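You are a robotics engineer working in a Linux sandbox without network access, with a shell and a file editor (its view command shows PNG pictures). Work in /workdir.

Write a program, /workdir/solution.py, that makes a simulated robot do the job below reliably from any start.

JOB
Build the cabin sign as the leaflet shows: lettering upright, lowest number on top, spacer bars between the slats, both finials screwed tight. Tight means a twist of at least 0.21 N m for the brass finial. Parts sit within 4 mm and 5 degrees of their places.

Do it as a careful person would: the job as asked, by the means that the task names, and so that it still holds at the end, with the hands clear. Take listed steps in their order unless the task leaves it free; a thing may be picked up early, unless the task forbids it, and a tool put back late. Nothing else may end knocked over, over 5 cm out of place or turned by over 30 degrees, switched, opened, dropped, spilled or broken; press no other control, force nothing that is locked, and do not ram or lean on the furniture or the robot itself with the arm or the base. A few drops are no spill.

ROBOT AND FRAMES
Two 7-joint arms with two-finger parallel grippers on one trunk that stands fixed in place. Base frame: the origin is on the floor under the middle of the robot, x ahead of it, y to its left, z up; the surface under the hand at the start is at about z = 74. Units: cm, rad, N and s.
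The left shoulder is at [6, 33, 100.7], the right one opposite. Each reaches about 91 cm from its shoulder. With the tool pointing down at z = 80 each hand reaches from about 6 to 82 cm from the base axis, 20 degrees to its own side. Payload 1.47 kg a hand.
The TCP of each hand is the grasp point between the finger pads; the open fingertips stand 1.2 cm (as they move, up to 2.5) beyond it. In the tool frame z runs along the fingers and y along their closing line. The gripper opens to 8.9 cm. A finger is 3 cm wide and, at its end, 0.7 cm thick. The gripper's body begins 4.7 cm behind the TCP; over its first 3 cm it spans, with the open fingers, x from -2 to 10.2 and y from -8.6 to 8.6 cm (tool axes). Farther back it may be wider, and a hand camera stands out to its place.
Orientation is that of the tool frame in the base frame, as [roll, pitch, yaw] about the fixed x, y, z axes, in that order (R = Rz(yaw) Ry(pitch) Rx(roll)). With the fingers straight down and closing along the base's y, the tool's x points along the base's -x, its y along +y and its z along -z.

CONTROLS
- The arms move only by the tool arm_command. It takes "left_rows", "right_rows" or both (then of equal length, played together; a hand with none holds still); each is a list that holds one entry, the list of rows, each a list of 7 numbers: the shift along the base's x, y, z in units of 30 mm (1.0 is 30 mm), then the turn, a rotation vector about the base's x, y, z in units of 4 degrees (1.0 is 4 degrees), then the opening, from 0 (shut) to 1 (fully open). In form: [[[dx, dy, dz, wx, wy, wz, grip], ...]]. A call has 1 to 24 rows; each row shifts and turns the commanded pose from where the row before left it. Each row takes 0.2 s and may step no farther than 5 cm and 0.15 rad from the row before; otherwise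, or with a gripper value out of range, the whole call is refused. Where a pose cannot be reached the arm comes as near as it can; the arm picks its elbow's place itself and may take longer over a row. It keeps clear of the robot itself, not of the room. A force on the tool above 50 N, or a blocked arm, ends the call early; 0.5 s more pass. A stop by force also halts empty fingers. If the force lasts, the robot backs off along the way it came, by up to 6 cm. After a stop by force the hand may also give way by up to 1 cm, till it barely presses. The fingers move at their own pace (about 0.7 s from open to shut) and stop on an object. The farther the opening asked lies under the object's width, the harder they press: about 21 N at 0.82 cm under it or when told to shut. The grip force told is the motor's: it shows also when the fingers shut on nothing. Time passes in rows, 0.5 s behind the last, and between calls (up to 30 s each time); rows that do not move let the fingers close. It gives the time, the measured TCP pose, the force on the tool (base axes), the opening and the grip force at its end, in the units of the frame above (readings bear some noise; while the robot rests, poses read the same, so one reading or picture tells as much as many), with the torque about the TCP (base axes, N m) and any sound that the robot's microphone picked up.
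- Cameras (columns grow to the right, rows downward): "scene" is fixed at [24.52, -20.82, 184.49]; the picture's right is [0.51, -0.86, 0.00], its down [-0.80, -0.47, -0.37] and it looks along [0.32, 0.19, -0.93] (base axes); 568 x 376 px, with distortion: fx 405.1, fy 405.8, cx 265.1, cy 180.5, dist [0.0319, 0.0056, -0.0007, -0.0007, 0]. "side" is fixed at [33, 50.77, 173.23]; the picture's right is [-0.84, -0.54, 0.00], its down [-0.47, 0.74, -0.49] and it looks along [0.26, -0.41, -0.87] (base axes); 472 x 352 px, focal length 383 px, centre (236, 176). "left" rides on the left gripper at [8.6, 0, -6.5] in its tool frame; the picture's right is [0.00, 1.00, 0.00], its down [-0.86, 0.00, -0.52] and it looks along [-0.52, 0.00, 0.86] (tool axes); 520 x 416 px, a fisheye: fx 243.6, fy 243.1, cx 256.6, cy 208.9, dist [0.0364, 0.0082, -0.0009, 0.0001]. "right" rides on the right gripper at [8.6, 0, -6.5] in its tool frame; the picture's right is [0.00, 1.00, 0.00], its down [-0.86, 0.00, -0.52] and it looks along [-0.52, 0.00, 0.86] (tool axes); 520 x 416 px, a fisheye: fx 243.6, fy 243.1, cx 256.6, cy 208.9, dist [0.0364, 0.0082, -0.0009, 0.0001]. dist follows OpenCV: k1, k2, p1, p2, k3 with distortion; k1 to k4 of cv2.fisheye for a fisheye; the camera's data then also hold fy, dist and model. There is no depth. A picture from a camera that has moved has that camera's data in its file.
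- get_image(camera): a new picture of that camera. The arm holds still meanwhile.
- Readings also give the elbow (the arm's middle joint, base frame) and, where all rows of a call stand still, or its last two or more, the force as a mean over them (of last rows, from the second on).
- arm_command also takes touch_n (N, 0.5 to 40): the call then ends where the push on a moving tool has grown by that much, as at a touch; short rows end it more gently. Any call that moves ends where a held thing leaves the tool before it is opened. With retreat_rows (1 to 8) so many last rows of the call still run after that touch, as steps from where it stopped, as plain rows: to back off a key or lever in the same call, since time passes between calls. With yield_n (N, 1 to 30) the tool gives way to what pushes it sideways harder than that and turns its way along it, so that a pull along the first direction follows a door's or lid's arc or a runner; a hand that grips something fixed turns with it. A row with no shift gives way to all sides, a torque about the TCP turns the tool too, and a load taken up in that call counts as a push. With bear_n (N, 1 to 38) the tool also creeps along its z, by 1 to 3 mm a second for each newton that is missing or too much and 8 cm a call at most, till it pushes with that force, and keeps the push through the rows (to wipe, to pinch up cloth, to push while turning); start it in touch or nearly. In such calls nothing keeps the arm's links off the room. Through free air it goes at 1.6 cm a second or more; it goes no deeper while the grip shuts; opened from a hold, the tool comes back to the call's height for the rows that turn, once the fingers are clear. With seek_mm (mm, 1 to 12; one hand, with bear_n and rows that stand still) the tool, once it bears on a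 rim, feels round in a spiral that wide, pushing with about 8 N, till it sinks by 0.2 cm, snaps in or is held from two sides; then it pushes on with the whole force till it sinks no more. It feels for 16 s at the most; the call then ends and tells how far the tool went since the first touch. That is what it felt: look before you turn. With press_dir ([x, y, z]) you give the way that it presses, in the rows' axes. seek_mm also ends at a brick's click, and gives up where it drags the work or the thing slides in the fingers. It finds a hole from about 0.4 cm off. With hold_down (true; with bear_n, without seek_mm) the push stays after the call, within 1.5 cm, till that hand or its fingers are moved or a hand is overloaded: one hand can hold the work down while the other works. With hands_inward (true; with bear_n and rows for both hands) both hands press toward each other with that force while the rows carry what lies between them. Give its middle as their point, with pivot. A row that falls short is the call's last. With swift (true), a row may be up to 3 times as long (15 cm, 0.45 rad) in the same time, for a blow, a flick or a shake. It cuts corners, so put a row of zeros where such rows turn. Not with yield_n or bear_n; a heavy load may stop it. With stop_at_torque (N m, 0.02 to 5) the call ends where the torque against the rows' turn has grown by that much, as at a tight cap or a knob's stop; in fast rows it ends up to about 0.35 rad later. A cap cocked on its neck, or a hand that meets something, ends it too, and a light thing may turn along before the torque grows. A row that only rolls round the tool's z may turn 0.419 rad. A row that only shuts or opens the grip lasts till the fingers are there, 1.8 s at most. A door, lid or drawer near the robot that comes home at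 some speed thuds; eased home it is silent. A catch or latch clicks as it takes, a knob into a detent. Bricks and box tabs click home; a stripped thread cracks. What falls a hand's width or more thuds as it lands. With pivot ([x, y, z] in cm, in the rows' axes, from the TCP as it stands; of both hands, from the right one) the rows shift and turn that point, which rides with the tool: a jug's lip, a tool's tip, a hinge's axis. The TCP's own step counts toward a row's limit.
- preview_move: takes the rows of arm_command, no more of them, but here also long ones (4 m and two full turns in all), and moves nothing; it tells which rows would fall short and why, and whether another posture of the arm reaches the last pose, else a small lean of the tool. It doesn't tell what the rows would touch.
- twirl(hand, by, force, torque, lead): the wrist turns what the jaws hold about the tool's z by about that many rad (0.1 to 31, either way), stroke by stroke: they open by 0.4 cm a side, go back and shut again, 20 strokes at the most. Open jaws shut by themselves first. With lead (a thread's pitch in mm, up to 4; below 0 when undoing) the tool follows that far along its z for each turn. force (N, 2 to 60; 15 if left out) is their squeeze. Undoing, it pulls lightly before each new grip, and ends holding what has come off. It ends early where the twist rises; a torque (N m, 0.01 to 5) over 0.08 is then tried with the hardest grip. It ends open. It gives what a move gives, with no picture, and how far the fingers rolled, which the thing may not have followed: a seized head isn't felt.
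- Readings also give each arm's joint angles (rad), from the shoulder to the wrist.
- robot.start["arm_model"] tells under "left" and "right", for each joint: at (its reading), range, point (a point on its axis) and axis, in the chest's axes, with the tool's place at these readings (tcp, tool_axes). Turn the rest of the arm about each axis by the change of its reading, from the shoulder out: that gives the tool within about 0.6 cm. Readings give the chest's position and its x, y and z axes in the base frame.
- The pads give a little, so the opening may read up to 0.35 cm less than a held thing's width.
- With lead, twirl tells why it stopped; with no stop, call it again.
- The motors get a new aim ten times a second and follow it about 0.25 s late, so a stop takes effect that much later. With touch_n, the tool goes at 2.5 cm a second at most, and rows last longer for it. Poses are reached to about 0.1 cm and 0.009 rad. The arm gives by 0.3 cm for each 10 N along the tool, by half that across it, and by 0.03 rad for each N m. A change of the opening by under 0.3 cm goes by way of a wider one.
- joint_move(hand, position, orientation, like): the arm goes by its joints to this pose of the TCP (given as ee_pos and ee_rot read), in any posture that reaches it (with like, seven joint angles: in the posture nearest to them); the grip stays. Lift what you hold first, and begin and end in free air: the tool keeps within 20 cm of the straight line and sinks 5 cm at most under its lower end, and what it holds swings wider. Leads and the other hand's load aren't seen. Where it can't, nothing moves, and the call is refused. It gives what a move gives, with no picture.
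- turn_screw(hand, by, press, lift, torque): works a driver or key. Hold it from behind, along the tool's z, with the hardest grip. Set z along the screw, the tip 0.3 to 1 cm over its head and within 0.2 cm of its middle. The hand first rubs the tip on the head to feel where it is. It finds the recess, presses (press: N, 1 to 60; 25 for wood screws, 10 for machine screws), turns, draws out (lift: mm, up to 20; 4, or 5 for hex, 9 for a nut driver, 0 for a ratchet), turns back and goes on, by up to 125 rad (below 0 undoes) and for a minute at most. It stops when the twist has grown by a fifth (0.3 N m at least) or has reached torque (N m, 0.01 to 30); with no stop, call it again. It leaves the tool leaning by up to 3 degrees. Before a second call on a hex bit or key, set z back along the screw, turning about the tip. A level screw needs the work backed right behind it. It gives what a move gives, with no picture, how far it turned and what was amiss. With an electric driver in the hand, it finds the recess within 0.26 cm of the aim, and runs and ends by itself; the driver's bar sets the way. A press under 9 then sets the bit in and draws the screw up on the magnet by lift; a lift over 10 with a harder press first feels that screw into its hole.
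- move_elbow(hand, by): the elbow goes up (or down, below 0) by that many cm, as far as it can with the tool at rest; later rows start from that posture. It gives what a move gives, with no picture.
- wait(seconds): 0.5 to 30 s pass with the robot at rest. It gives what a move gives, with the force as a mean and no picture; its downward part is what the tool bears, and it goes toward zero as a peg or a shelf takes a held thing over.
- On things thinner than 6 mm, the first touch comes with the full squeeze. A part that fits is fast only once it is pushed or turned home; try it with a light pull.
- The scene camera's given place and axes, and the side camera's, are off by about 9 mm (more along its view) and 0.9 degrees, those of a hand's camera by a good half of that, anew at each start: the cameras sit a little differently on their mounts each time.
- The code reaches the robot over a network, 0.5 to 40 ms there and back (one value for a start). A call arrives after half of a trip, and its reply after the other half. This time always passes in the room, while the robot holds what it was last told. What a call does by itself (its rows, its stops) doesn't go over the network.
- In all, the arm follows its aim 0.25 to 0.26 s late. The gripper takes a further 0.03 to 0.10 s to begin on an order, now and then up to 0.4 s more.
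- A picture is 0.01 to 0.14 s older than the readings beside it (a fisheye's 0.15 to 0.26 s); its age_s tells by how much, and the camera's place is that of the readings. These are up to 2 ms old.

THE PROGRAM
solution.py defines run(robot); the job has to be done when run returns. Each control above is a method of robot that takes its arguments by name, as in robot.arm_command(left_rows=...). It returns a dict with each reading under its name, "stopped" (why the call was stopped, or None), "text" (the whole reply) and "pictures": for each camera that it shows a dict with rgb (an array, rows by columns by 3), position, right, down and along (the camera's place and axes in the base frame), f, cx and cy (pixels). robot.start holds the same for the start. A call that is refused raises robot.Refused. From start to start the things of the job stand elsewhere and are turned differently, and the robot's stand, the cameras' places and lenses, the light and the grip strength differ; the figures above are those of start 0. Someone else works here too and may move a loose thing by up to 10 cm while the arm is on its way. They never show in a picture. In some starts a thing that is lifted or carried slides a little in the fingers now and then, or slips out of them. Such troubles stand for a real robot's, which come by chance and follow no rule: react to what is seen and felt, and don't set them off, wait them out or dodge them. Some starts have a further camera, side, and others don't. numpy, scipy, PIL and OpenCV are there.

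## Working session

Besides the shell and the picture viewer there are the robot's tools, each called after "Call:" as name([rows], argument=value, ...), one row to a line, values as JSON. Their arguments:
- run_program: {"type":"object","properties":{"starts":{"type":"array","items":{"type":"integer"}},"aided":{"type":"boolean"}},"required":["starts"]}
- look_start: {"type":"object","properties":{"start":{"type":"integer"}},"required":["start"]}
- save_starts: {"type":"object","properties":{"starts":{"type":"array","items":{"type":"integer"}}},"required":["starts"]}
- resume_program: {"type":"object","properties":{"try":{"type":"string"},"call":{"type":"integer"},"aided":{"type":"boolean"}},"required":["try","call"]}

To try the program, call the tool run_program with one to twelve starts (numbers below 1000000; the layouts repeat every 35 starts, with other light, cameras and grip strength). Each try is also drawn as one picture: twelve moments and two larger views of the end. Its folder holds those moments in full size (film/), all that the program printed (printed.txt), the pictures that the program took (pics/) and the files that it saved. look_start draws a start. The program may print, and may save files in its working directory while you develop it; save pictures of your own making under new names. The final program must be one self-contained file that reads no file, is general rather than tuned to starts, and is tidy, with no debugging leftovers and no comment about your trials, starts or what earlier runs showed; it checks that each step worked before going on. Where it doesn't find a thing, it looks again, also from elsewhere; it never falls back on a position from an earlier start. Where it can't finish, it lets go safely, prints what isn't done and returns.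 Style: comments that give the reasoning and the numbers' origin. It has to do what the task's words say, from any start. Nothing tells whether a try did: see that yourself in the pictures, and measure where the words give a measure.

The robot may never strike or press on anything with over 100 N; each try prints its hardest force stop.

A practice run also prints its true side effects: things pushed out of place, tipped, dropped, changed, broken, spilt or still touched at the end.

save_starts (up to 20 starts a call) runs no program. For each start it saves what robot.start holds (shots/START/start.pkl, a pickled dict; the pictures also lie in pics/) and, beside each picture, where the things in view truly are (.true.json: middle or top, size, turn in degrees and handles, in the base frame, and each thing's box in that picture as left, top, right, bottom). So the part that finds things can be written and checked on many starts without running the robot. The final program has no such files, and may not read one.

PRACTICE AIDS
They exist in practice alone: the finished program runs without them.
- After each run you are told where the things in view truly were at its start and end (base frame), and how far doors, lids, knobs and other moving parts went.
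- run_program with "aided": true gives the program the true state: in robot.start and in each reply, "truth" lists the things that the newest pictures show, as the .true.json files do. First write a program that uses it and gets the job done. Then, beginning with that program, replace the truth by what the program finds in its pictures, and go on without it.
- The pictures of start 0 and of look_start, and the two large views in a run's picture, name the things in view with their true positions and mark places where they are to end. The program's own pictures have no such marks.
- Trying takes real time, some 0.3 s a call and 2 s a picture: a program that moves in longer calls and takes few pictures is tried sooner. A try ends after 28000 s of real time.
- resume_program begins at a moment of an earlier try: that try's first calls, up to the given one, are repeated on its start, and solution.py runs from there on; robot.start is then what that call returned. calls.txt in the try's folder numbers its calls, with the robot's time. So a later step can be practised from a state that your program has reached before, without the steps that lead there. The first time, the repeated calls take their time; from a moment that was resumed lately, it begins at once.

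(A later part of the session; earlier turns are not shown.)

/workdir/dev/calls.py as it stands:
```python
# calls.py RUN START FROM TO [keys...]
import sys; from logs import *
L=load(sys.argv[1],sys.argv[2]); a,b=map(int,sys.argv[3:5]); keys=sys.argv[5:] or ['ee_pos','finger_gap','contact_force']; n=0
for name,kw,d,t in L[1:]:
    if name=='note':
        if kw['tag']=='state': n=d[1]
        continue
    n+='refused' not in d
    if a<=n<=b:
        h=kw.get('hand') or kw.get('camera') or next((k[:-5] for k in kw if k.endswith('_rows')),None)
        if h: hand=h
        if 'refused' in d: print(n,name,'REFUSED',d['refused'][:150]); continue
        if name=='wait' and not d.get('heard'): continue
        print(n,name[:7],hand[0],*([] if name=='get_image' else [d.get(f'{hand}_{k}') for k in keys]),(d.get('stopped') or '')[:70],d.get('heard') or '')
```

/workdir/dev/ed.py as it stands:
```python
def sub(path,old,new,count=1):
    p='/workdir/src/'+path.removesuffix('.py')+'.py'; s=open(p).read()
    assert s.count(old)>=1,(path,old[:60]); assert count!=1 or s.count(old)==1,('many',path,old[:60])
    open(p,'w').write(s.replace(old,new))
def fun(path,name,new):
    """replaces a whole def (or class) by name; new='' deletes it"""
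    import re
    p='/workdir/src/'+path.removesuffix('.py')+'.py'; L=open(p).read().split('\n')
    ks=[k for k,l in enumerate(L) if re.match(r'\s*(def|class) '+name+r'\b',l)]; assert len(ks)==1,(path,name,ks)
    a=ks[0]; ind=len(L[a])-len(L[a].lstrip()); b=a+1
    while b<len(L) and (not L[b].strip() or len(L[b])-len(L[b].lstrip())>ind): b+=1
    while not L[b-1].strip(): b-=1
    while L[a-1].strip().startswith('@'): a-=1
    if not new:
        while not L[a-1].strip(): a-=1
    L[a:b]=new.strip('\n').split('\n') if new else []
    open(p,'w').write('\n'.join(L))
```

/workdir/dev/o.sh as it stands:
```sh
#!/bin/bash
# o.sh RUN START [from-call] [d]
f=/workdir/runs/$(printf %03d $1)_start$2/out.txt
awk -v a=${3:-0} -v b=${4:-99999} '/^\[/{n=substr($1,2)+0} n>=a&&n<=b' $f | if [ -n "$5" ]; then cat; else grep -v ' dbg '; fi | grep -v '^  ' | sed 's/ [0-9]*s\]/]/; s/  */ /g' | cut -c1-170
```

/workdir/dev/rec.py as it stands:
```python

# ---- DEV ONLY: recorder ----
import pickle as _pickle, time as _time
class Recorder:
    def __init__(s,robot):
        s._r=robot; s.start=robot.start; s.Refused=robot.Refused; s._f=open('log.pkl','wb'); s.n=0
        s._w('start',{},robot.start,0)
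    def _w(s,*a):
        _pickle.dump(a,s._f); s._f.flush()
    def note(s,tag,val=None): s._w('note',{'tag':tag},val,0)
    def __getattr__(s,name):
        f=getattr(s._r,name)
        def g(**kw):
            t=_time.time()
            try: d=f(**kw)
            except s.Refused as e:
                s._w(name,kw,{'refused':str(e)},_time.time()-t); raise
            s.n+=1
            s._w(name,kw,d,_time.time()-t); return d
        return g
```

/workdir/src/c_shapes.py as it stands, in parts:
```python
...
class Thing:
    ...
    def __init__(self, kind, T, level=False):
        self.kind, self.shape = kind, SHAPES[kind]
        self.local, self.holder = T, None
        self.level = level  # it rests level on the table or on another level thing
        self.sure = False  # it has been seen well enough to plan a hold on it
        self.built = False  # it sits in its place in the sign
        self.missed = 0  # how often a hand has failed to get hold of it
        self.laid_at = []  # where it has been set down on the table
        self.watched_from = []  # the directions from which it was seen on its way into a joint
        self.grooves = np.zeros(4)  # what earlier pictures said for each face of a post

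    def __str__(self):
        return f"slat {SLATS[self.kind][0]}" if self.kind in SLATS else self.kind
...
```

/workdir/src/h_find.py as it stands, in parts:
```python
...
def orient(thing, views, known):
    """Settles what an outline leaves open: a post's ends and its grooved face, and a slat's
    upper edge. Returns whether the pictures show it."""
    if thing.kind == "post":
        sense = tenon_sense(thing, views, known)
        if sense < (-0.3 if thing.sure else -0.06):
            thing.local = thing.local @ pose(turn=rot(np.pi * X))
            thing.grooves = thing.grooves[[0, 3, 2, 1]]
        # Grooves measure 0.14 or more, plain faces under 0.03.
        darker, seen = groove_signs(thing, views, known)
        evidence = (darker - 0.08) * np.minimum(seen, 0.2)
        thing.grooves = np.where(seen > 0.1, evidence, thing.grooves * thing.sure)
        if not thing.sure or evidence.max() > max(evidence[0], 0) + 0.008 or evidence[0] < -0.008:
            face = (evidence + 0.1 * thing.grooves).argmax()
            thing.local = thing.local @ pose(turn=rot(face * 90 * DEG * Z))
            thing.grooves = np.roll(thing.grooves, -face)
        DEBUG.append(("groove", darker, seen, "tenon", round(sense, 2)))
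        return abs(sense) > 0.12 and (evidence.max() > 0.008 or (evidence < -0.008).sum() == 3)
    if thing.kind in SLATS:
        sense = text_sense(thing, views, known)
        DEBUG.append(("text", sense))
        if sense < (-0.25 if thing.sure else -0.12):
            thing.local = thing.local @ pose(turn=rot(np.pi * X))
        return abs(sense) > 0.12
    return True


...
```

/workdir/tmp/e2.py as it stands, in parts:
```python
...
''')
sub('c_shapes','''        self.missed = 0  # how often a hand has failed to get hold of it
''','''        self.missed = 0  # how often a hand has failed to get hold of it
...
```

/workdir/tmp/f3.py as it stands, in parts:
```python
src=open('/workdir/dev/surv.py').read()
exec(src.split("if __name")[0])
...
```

```bash
cd /workdir && cat > tmp/e10.py <<'EOF'
import sys; sys.path.insert(0,'/workdir/dev')
from ed import *
sub('h_find','''        # Grooves measure 0.14''','''        thing.tenon_seen = abs(sense) > 0.12 or (thing.tenon_seen and thing.sure)
        # Grooves measure 0.14''')
sub('h_find','return abs(sense) > 0.12 and (evidence','return thing.tenon_seen and (evidence')
sub('c_shapes','''        self.grooves = np.zeros(4)  # what earlier pictures said for each face of a post
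''','''        self.grooves = np.zeros(4)  # what earlier pictures said for each face of a post
        self.tenon_seen = False  # they showed which end of it is which
''')
EOF
python tmp/e10.py; dev/o.sh 28 63 155 185 | cut -c1-120; (cd dev; python calls.py 28 63 158 168); dev/o.sh 28 67 122 150 | cut -c1-120; dev/o.sh 28 76 40 110 | cut -c1-150;  (cd dev; python calls.py 28 76 54 64); cat src/l_site.py
```

```text
[155] off [-0.06 -0.07 -0.72] turn [0.17 0.12 0.11] hold [3.42 0.04 5.55] mouths [26.78 8.66]
[157] seat [-0.3 0.1 0.3] [ 0.02 -0.02 0. ] [-0.07 -0.07 0.07]
[163] no camera can get a view
[177] review plinth [39.59 6.66 75.79] True lost
[177] == checkpoint blue
158 arm_com r [27.04, 10.17, 93.02] 4.55 [0.0, -0.7, 0.0]  
159 arm_com r [27.06, 10.17, 97.39] 4.55 [-0.1, -0.6, -1.1]  
160 get_ima l  
162 get_ima r  
163 joint_m l [29.97, 47.96, 113.96] 8.84 [0.1, -0.3, -0.9]  
166 arm_com r [26.96, 10.03, 104.27] 4.55 [0.6, 0.2, 0.4]  
167 joint_m r [43.49, -19.26, 116.55] 4.55 [-0.1, -0.7, -0.9]  
168 joint_m r [30.05, -41.96, 113.88] 4.55 [0.8, 0.8, 0.2]  
[123] off [-0.02 -0.01 -0.53] turn [-0.34 0.38 0.16] hold [ 1.12 -0.01 1.35] mouths [47.98 -2.82]
[125] seat [-0.3 -0.5 0. ] [-0.02 0.04 0.03] [-0.05 0.01 0.18]
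[130] built True [ 0.03 -0.04 0. ] [ 0.25 -0.13 0.27]
[130] == checkpoint post
[130] no camera can get a view
[142] review post [ 54.12 -43.03 75.44] False lost
[142] == checkpoint post
[50] == checkpoint post
[50] drawing the plinth 5 cm nearer
[56] hooked left [-0.64 0. -0.77] [ 0.01 -0.05 -0.99] [-0.4 -0.2 -0.6]
[58] pinched 4.39 4.35 [-0.05 0.01 0.22]
[59] towed [ 0.45 0.77 -0.78] 4.39 [ 4.1 4.1 -0.1] [0.35 0.19 0.21]
[61] the left hand fell short of a pose
[73] review plinth [60.71 7. 75.8 ] True lost
[73] == checkpoint post
[73] drawing the plinth 3 cm nearer
[80] hooked left [-0.5 0. -0.87] [-0.04 -0.08 -0.93] [ 0.3 -1.7 0.6]
[82] pinched 4.41 4.35 [-0.1 -0.09 0.22]
[83] towed [ 0.49 0.62 -0.67] 4.41 [4. 6.6 0.8] [ 0.28 0.01 -0.24]
[85] the left hand fell short of a pose
[97] review plinth [59.37 5.71 75.8 ] True lost
[97] == checkpoint post
54 arm_com l [56.57, -2.82, 87.38] 5.62 [-0.2, 0.2, -0.3]  
55 arm_com l [56.64, -2.66, 81.92] 5.62 [-0.3, 0.0, -0.5]  
56 arm_com l [56.7, -2.75, 79.41] 5.62 [-0.4, -0.2, -0.6] stopped in row 19 (left hand): the force on the tool changed by as muc 
57 arm_com l [56.68, -2.64, 79.62] 5.62 [1.1, -0.8, 0.2]  
58 arm_com l [56.67, -2.66, 79.61] 4.39 [0.0, -0.6, 0.6]  
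59 arm_com l [52.58, -2.81, 79.62] 4.39 [4.1, 4.1, -0.1]  
60 arm_com l [52.58, -2.81, 79.62] 5.38 [-0.7, 0.0, 0.6]  
61 arm_com l [52.17, -3.51, 86.61] 5.38 [-0.1, -0.3, -0.3]  
64 joint_m l [63.45, 18.99, 103.38] 5.38 [-0.3, 0.6, -0.4]  


# --------------------------------------------------------------------------------------
# Drawing the plinth within reach.
# --------------------------------------------------------------------------------------
# The plinth is wider than the fingers open, so it is pinched between a mortise and the outside.
# It follows like a trailer whose axle is this far behind the mortise.
TRAIL = 23.0
TOW_LIMIT = 22.0  # N; the plinth slides at 5 to 8
CLEARING_COST = 2.0  # handlings that it takes to get a loose part out of the plinth's way


def pinches(end):
    """Holds of the plinth by one end, as (tool pose, width). A finger is wider than the
    mortise, so the hand leans, and the finger's lowest corner is at the mortise's mouth."""
    mouth = end * SPAN * X + PLINTH[2] / 2 * Z
    for out, side, lean in itertools.product((end * X, Y, -Y), (1, -1), (-50, -40, -30, 30, 40, 50)):
        width = np.abs(out) @ PLINTH / 2 - out @ mouth - MORTISE / 2
        turn = axes(-Z, side * np.cross(Z, out))
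        # Off the middle by so much, the corner gets deepest before its two edges meet the rim.
        aside = np.sign(lean) * np.cos(2 * lean * DEG) * MORTISE / 2 * turn[:, 0]
        corner = pose(mouth + out * (MORTISE + width) / 2 - aside, turn @ rot(lean * DEG * Y))
        yield corner @ pose((np.sign(lean) * FINGER_HALF_WIDTH, 0, -TIP)), width


class Site(Hands):
    def upright_reach(self):
        """How far from its shoulder a hand gets, pointing down, above the finished sign."""
        radii, top = np.arange(40, 90, 0.5), TABLE_Z + 28
        foot = self.left.chain.shoulder * [1, 1, 0]
        near = np.array([pointing_down(foot + (radius, 0, top)) for radius in radii])
        return radii[self.strokes(self.left, near, pose(3 * Z) @ near)[1]].max()

    def awkwardness(self, ends, margin):
        """For N pairs of mortises: about how many extra handlings a sign on them takes."""
        shares = 0.5 + np.array([-SPAN, SPAN, -8, 8, -3, 3])[:, None] / (2 * SPAN)
        points = ends[:, :1] + shares * (ends[:, 1:] - ends[:, :1])
        beyond = np.array([norm((points - arm.chain.shoulder)[..., :2]) for arm in self.arms])
        beyond += margin - self.upright_reach
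        studs, off_centre, centre = beyond[..., :2], beyond[..., 2:].min(2), beyond[..., 4:].min(2)
        # A finial needs an upright hand; it lies on the left, and else goes by way of the table.
        # A bar is held near its middle, or less well off centre, or goes from hand to hand.
        never = np.maximum(np.c_[studs.min(0), off_centre.min(0)], 0).sum(1)
        return ((studs[0] > 0).sum(1) + (centre > 0).sum(0) + 2 * (off_centre > 0).sum(0)
                + 10 * (never > 0) + never)

    def room_maps(self):
        """Over the table in steps of 1 cm from (0, -100): the distances to its front edge, to
        what has to stay where it is, and to the loose parts."""
        x, y = np.meshgrid(np.arange(130.0), np.arange(-100.0, 100))
        points = np.c_[x.ravel(), y.ravel(), np.full(x.size, TABLE_Z)]
        fixed = [self.room[-1], *(box for kind in COVERED for box in self.named(kind)[0].boxes())]
        loose = [box for part in self.loose for box in part.boxes()]
        return np.dstack([x - self.front + 1.5] + [
            np.min([Boxes(boxes).distance(points + z * Z) for z in (0.5, 2, 3.5)], 0).reshape(x.shape)
            for boxes in (fixed, loose)])

    def next_pull(self, clearing_cost):
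        """The first of up to three pulls that make the work easiest (beam search): the pairs
        of mortises along it, the towed one first. None if the plinth is best left alone."""
        def room(ends):
            along = unit(ends[:, 1] - ends[:, 0])[:, None]
            points = ends.mean(1)[:, None] + rim[:, :1] * along + rim[:, 1:2] * np.cross(Z, along)
            return sample(maps, points[..., :2] + (0, 100)).min(1)

        maps, rim = self.room_maps(), skin((np.eye(4), PLINTH / 2 * [1, 1, 0]), 2.0)
        ends = carry(self.plinth.T, [[SPAN * X, -SPAN * X]])
        needed = np.clip(room(ends) - 0.2, np.minimum(room(ends), (-99, 0.1, 0.1)), 1.5)
        best, plans, spent = (self.awkwardness(ends, 1.0)[0], None), [None], np.zeros(1)
        for _ in range(3):
            origin, end, way = np.reshape(np.mgrid[:len(ends), :2, :24], (3, -1))
            steps = np.array([heading(k * 15 * DEG) for k in range(24)])[way]
            path = [np.stack([ends[origin, end], ends[origin, 1 - end]], 1)]
            blocked, costs = np.zeros((len(origin), 3), bool), []
            for length in range(1, 21):
                towed, other = path[-1].transpose(1, 0, 2)
                back = unit(TRAIL * unit(other - towed) - steps)
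                path.append(np.stack([towed + steps, towed + steps + 2 * SPAN * back], 1))
                blocked |= room(path[-1]) < needed
                costs.append(spent[origin] + 0.8 + length / 20 + blocked @ (99, 99, clearing_cost)
                             + 99 * (length < 3))
            path, costs = np.array(path), np.array(costs)
            totals = costs.ravel() + self.awkwardness(path[1:].reshape(-1, 2, 3), 2.5)
            kept = np.argsort(totals + RANDOM.random(len(totals)) * (totals > totals.min()) * 3)[:60]
            last, which = np.unravel_index(kept, costs.shape)
            plans = [path[:n + 2, k] if plans[origin[k]] is None else plans[origin[k]]
                     for n, k in zip(last, which)]
            ends, spent = path[last + 1, which], costs[last, which]
            best = min(best, (totals.min(), plans[0]), key=operator.itemgetter(0))
            DEBUG.append(("pull", round(totals.min(), 2), round(best[0], 2), *ends[0, :, :2]))
        return best[1]

    def tow(self, end, poses):
        """Takes the plinth by one end, and draws it through these poses."""
        plinth, options, obstacles = self.plinth, [], self.obstacles([self.plinth])
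        way = np.array([shifted(poses[0], STAND_OFF * Z), *poses, shifted(poses[-1], STAND_OFF * Z)])
        for arm, (hold, width) in itertools.product(self.arms, pinches(end)):
            postures, good = self.strokes(arm, way @ hold, way @ hold)
            postures = postures[:, 0]
            if good.all() and np.abs(np.diff(postures, axis=0)).max() < 0.6:
                room = arm.clearance(postures, obstacles, width + 1.2).min()
                cost = 1 / arm.chain.room(postures).min() + 3 / room + 1 / postures[:, 3].min()
                options += [(cost, arm, hold, width, postures)] * int(room > 1.2)
        if not options:
            raise NoWay("no hand can tow the plinth")
        _, arm, hold, width, postures = min(options, key=operator.itemgetter(0))
        self.handled = plinth
        self.travel(arm, way[0] @ hold, postures[0], postures)
        if not track(plinth, [self.look(arm)], self.things) or strayed(poses[0], plinth.T):
            raise Trouble("the plinth is not where it was")
        arm.fingers(width + 1.2)
        arm.correct(shifted(plinth.T @ hold, 1.5 * Z))
        arm.line(shifted(plinth.T @ hold, -2 * Z), pace=0.15, touch_n=TOUCH)
        print("   hooked", arm.side, hold[:3, 2], arm.tool[:3, 3] - (plinth.T @ hold)[:3, 3], arm.force)
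        if arm.tool[2, 3] < (plinth.T @ hold)[2, 3] - 0.7:
            arm.line(shifted(arm.aim, 0.2 * Z))  # the fingers grow by that much as they shut
            arm.fingers(0)
            print("   pinched", arm.gap, width, arm.force)
            tools = poses @ hold
            if abs(arm.gap - width) < 0.6:
                arm.rows([(B[:3, 3] - A[:3, 3], rotvec(B[:3, :3] @ A[:3, :3].T))
                          for A, B in zip(tools, tools[1:])], touch_n=TOW_LIMIT)
            print("   towed", arm.tool[:3, 3] - tools[-1, :3, 3], arm.gap, arm.force, arm.moment)
            plinth.local = poses[norm(tools[:, :2, 3] - arm.tool[:2, 3]).argmin()]
            arm.fingers(width + 1.0)
            arm.aim = arm.tool.copy()
        arm.glide(shifted(arm.aim, STAND_OFF * Z), pace=1.0)

    def prepare_site(self):
        """Draws the plinth as near as the work needs, with loose parts taken out of its way."""
        clearing_cost = CLEARING_COST
        for _ in range(8):
            path = self.next_pull(clearing_cost)
            if path is None:
                return
            sense = np.sign((path[0, 0] - path[0, 1]) @ self.plinth.T[:3, 0])
            poses = np.array([pose(ends.mean(0), axes(Z, sense * (ends[0] - ends[1]))) for ends in path])
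            swept = [(T, PLINTH / 2) for T in poses]
            in_way = [part for part in self.loose if Boxes(swept[1:]).distance(part.skin()).min()
                      < min(Boxes(swept[:1]).distance(part.skin()).min() - 0.3, 0.5)]
            if in_way:
                try:
                    self.put_aside(in_way[0], [(T, half + 2) for T, half in swept])
                except NoWay:
                    if in_way[0].holder or clearing_cost > CLEARING_COST:
                        raise
                    clearing_cost = 99
                continue
            print(f"drawing the plinth {norm(path[-1, 0] - path[0, 0]):.0f} cm nearer")
            self.tow(sense, poses)
            self.seek(self.plinth)
            print("   towed from", *path[0, :, :2], "aim", *path[-1, :, :2], "got", *carry(self.plinth.T, [sense * SPAN * X, -sense * SPAN * X])[:, :2])
```

```bash
cd /workdir && python dev/build.py 28 69 512 && grep -n "^ *512\b" runs/028_start69/calls.txt | cut -c1-200; cat dev/build.py; cat dev/hooks.py
```

```text
[('post', 51), ('post', 93), ('blue', 130), ('spacer', 164), ('red', 199), ('spacer', 233), ('black', 266), ('spacer', 323), ('green', 356), ('rail', 390), ('finial', 438), ('finial', 462), ('finial', 512), ('finial', 524), ('finial', 546), ('finial', 566), ('finial', 587), ('finial', 608), ('finial', 629), ('finial', 649), ('finial', 670)]
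resume at call 512 finial
512:512 938.8 s get_image
# usage: build.py [final | RUN START CHECKPOINT_CALL]
import sys,glob,re,pickle,base64,zlib; sys.path.insert(0,'/workdir/dev')
src=''.join(open(f).read().rstrip('\n')+'\n' if i==0 else '\n\n'+open(f).read().strip('\n')+'\n' for i,f in enumerate(sorted(glob.glob('/workdir/src/*.py'))))
if sys.argv[1:]==['final']:
    src=''.join(l for l in src.splitlines(True) if not re.match(r'\s*(DEBUG\.append|CHECKPOINT|RESTORE|print\(f?" )',l))
    open('/workdir/solution.py','w').write(src); sys.exit()
state,call=None,0
if len(sys.argv)>1:
    from logs import load
    cks=[d for n,kw,d,t in load(sys.argv[1],sys.argv[2]) if n=='note' and kw['tag']=='ck']
    print([(t,n) for t,n,_ in cks])
    tag,call,state=[c for c in cks if len(sys.argv)<4 or c[1]<=int(sys.argv[3])][-1]; print('resume at call',call,tag)
blob=base64.b64encode(zlib.compress(pickle.dumps(state))).decode()
open('/workdir/solution.py','w').write(src+open('/workdir/dev/rec.py').read()+open('/workdir/dev/hooks.py').read()+f'_STATE=_pickle.loads(_zl.decompress(_b64.b64decode("{blob}"))); _CALL0={call}\n')
compile(open('/workdir/solution.py').read(),'solution.py','exec')

# ---- DEV ONLY: hooks ----
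import builtins as _b, traceback as _tb, base64 as _b64, zlib as _zl
np.set_printoptions(precision=2, suppress=True, linewidth=200)
_REC=[None]; _OUT=[None]; _T0=_time.time()
def print(*a, **k):
    n=_REC[0].n if _REC[0] else 0
    _b.print(f'[{n} {_time.time()-_T0:.0f}s]',*a,file=_OUT[0],flush=True)
    if a and isinstance(a[0],str) and not a[0].startswith(' ') and _OUT[0]: _b.print(f'[{n}]',*[str(x)[:150] for x in a])
class _Dbg(list):
    def append(s,x): print('      dbg',*x)
DEBUG=_Dbg()
def CHECKPOINT(c,tag):
    st=dict(things=[(t.kind,t.local.tolist(),t.holder and t.holder.side,t.level,bool(t.sure),t.built) for t in c.things],
            arms=[(a.bias.tolist(),a.aim.tolist(),a.grip,(a.camera.fix.tolist(),a.camera.offset.tolist(),[x.tolist() for x in a.sightings]),{k:v for k,v in _START[0]['pictures'][a.side].items() if k in('f','fy','cx','cy','dist')},a.camera.size,a.tool.tolist()) for a in c.arms],
            start={k:_START[0][k] for k in('arm_model','chest position','chest axes')})
    print('  == checkpoint',tag)
    if _REC[0]: _REC[0].note('ck',(tag,_REC[0].n,st))
_START=[None]
def RESTORE(c):
    if not _STATE: return
    for a,(b,aim,g,fix,_,_,tool) in zip(c.arms,_STATE['arms']):
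        a.bias=np.array(b); a.aim=np.array(aim); a.grip=g; a.camera.fix,a.camera.offset=np.array(fix[:2]); a.sightings=list(np.array(fix[2])); a.tool=np.array(tool)
    for kind,T,h,level,sure,built in _STATE['things']:
        t=Thing(kind,np.array(T)); t.level,t.sure,t.built=level,sure,built
        if h: t.holder=getattr(c,h); t.holder.held=t
        c.things.append(t)
    c.furnish(c.named('slat board')[0].T,c.named('spacer board')[0].T); c.unseen=[]
_run=run
def run(robot):
    _OUT[0]=open('out.txt','w')
    if _STATE:
        robot.start.update(_STATE['start'])
        robot.start['pictures']={s:dict(a[4],rgb=np.zeros((*a[5][::-1],3),np.uint8)) for s,a in zip(('left','right'),_STATE['arms'])}
    _START[0]=robot.start
    r=_REC[0]=Recorder(robot); r.n=_CALL0; r.note('state',(_STATE,_CALL0))
    try: _run(r)
    except Exception as e: print(' '+_tb.format_exc()[-2500:]); print('CRASH',repr(e))
    print('end; cpu %.0f s, wall %.0f s'%(_time.process_time(),_time.time()-_T0))
_look=Lookout.look
def _look2(c,arm):
    v=_look(c,arm)
    if _REC[0]: _REC[0].note('look',(_REC[0].n,[(t.kind,t.local.tolist(),t.holder and t.holder.side,t.level,bool(t.sure),t.built) for t in c.things],[(a.camera.fix,a.camera.offset,np.array(a.sightings[:14])) for a in c.arms],[a.bias.tolist() for a in c.arms]))
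    return v
Lookout.look=_look2
class _Cap(BaseException): pass
_TROUBLES=[0]
_recover=Builder.recover
def _recover2(c):
    _TROUBLES[0]+=1
    if _TROUBLES[0]>9 or _REC[0].n-_CALL0>1100: raise RuntimeError('dev cap')
    return _recover(c)
Builder.recover=_recover2
```

Call:
resume_program(try="028_start69", call=512)

```text
start 69: the program ran to its end; ended at 1204 s after 66 calls; force stops 0; side effects: none; picture: runs/029_start69/film.png
truly, at the start (base frame, cm): sign plinth middle [45.5, 6.7, 75.8], turned 79.0 degrees; grooved post middle [76.4, -4.4, 85.3], turned 157.0 degrees; grooved post middle [73.3, 4.7, 75.7], turned -115.0 degrees; blue name slat middle [52.3, -25.0, 76.6], turned 180.0 degrees; spacer bar middle [52.5, 47.3, 76.2], turned 178.0 degrees; red name slat middle [52.3, -15.8, 76.6], turned 180.0 degrees; spacer bar middle [52.3, 43.7, 76.2], turned 178.0 degrees; black name slat middle [58.5, -35.8, 75.0], turned 169.0 degrees; spacer bar middle [52.2, 40.1, 76.2], turned 178.0 degrees; green name slat middle [52.3, -20.4, 76.6], turned 180.0 degrees; top rail middle [55.4, 34.2, 76.2], turned 178.0 degrees; brass finial middle [68.9, 45.6, 76.9], turned 88.0 degrees; brass finial middle [68.7, 39.4, 76.9], turned 88.0 degrees; spacer board middle [55.7, 40.0, 74.8], turned -92.0 degrees; slat board middle [55.8, -22.7, 75.5], turned -90.0 degrees
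truly, at the end (base frame, cm): sign plinth middle [45.5, 6.7, 75.8], turned 79.0 degrees; grooved post middle [47.9, 19.4, 86.7], turned -104.0 degrees; grooved post middle [43.1, -6.1, 86.7], turned 76.0 degrees; blue name slat middle [45.5, 6.8, 79.4], turned -100.0 degrees; spacer bar middle [45.5, 6.6, 91.4], turned 80.0 degrees; red name slat middle [45.5, 6.6, 84.2], turned -100.0 degrees; spacer bar middle [45.5, 6.7, 86.6], turned 80.0 degrees; black name slat middle [45.4, 6.6, 89.0], turned 80.0 degrees; spacer bar middle [45.5, 6.7, 81.8], turned -100.0 degrees; green name slat middle [45.5, 6.7, 93.8], turned -100.0 degrees; top rail middle [45.4, 6.7, 96.4], turned -101.0 degrees; brass finial middle [43.1, -6.1, 99.1], turned -114.0 degrees; brass finial middle [47.9, 19.4, 99.1], turned -4.0 degrees; green plaque middle [27.0, -65.0, 95.7], turned 180.0 degrees
[533] the finial has been moved to a free spot
[572] the finial is tightened to 0.33 N m
[575] the sign is built
[578] end; cpu 30 s, wall 1283 s
```

```bash
cd /workdir && python dev/build.py
```

```text
(no output)
```

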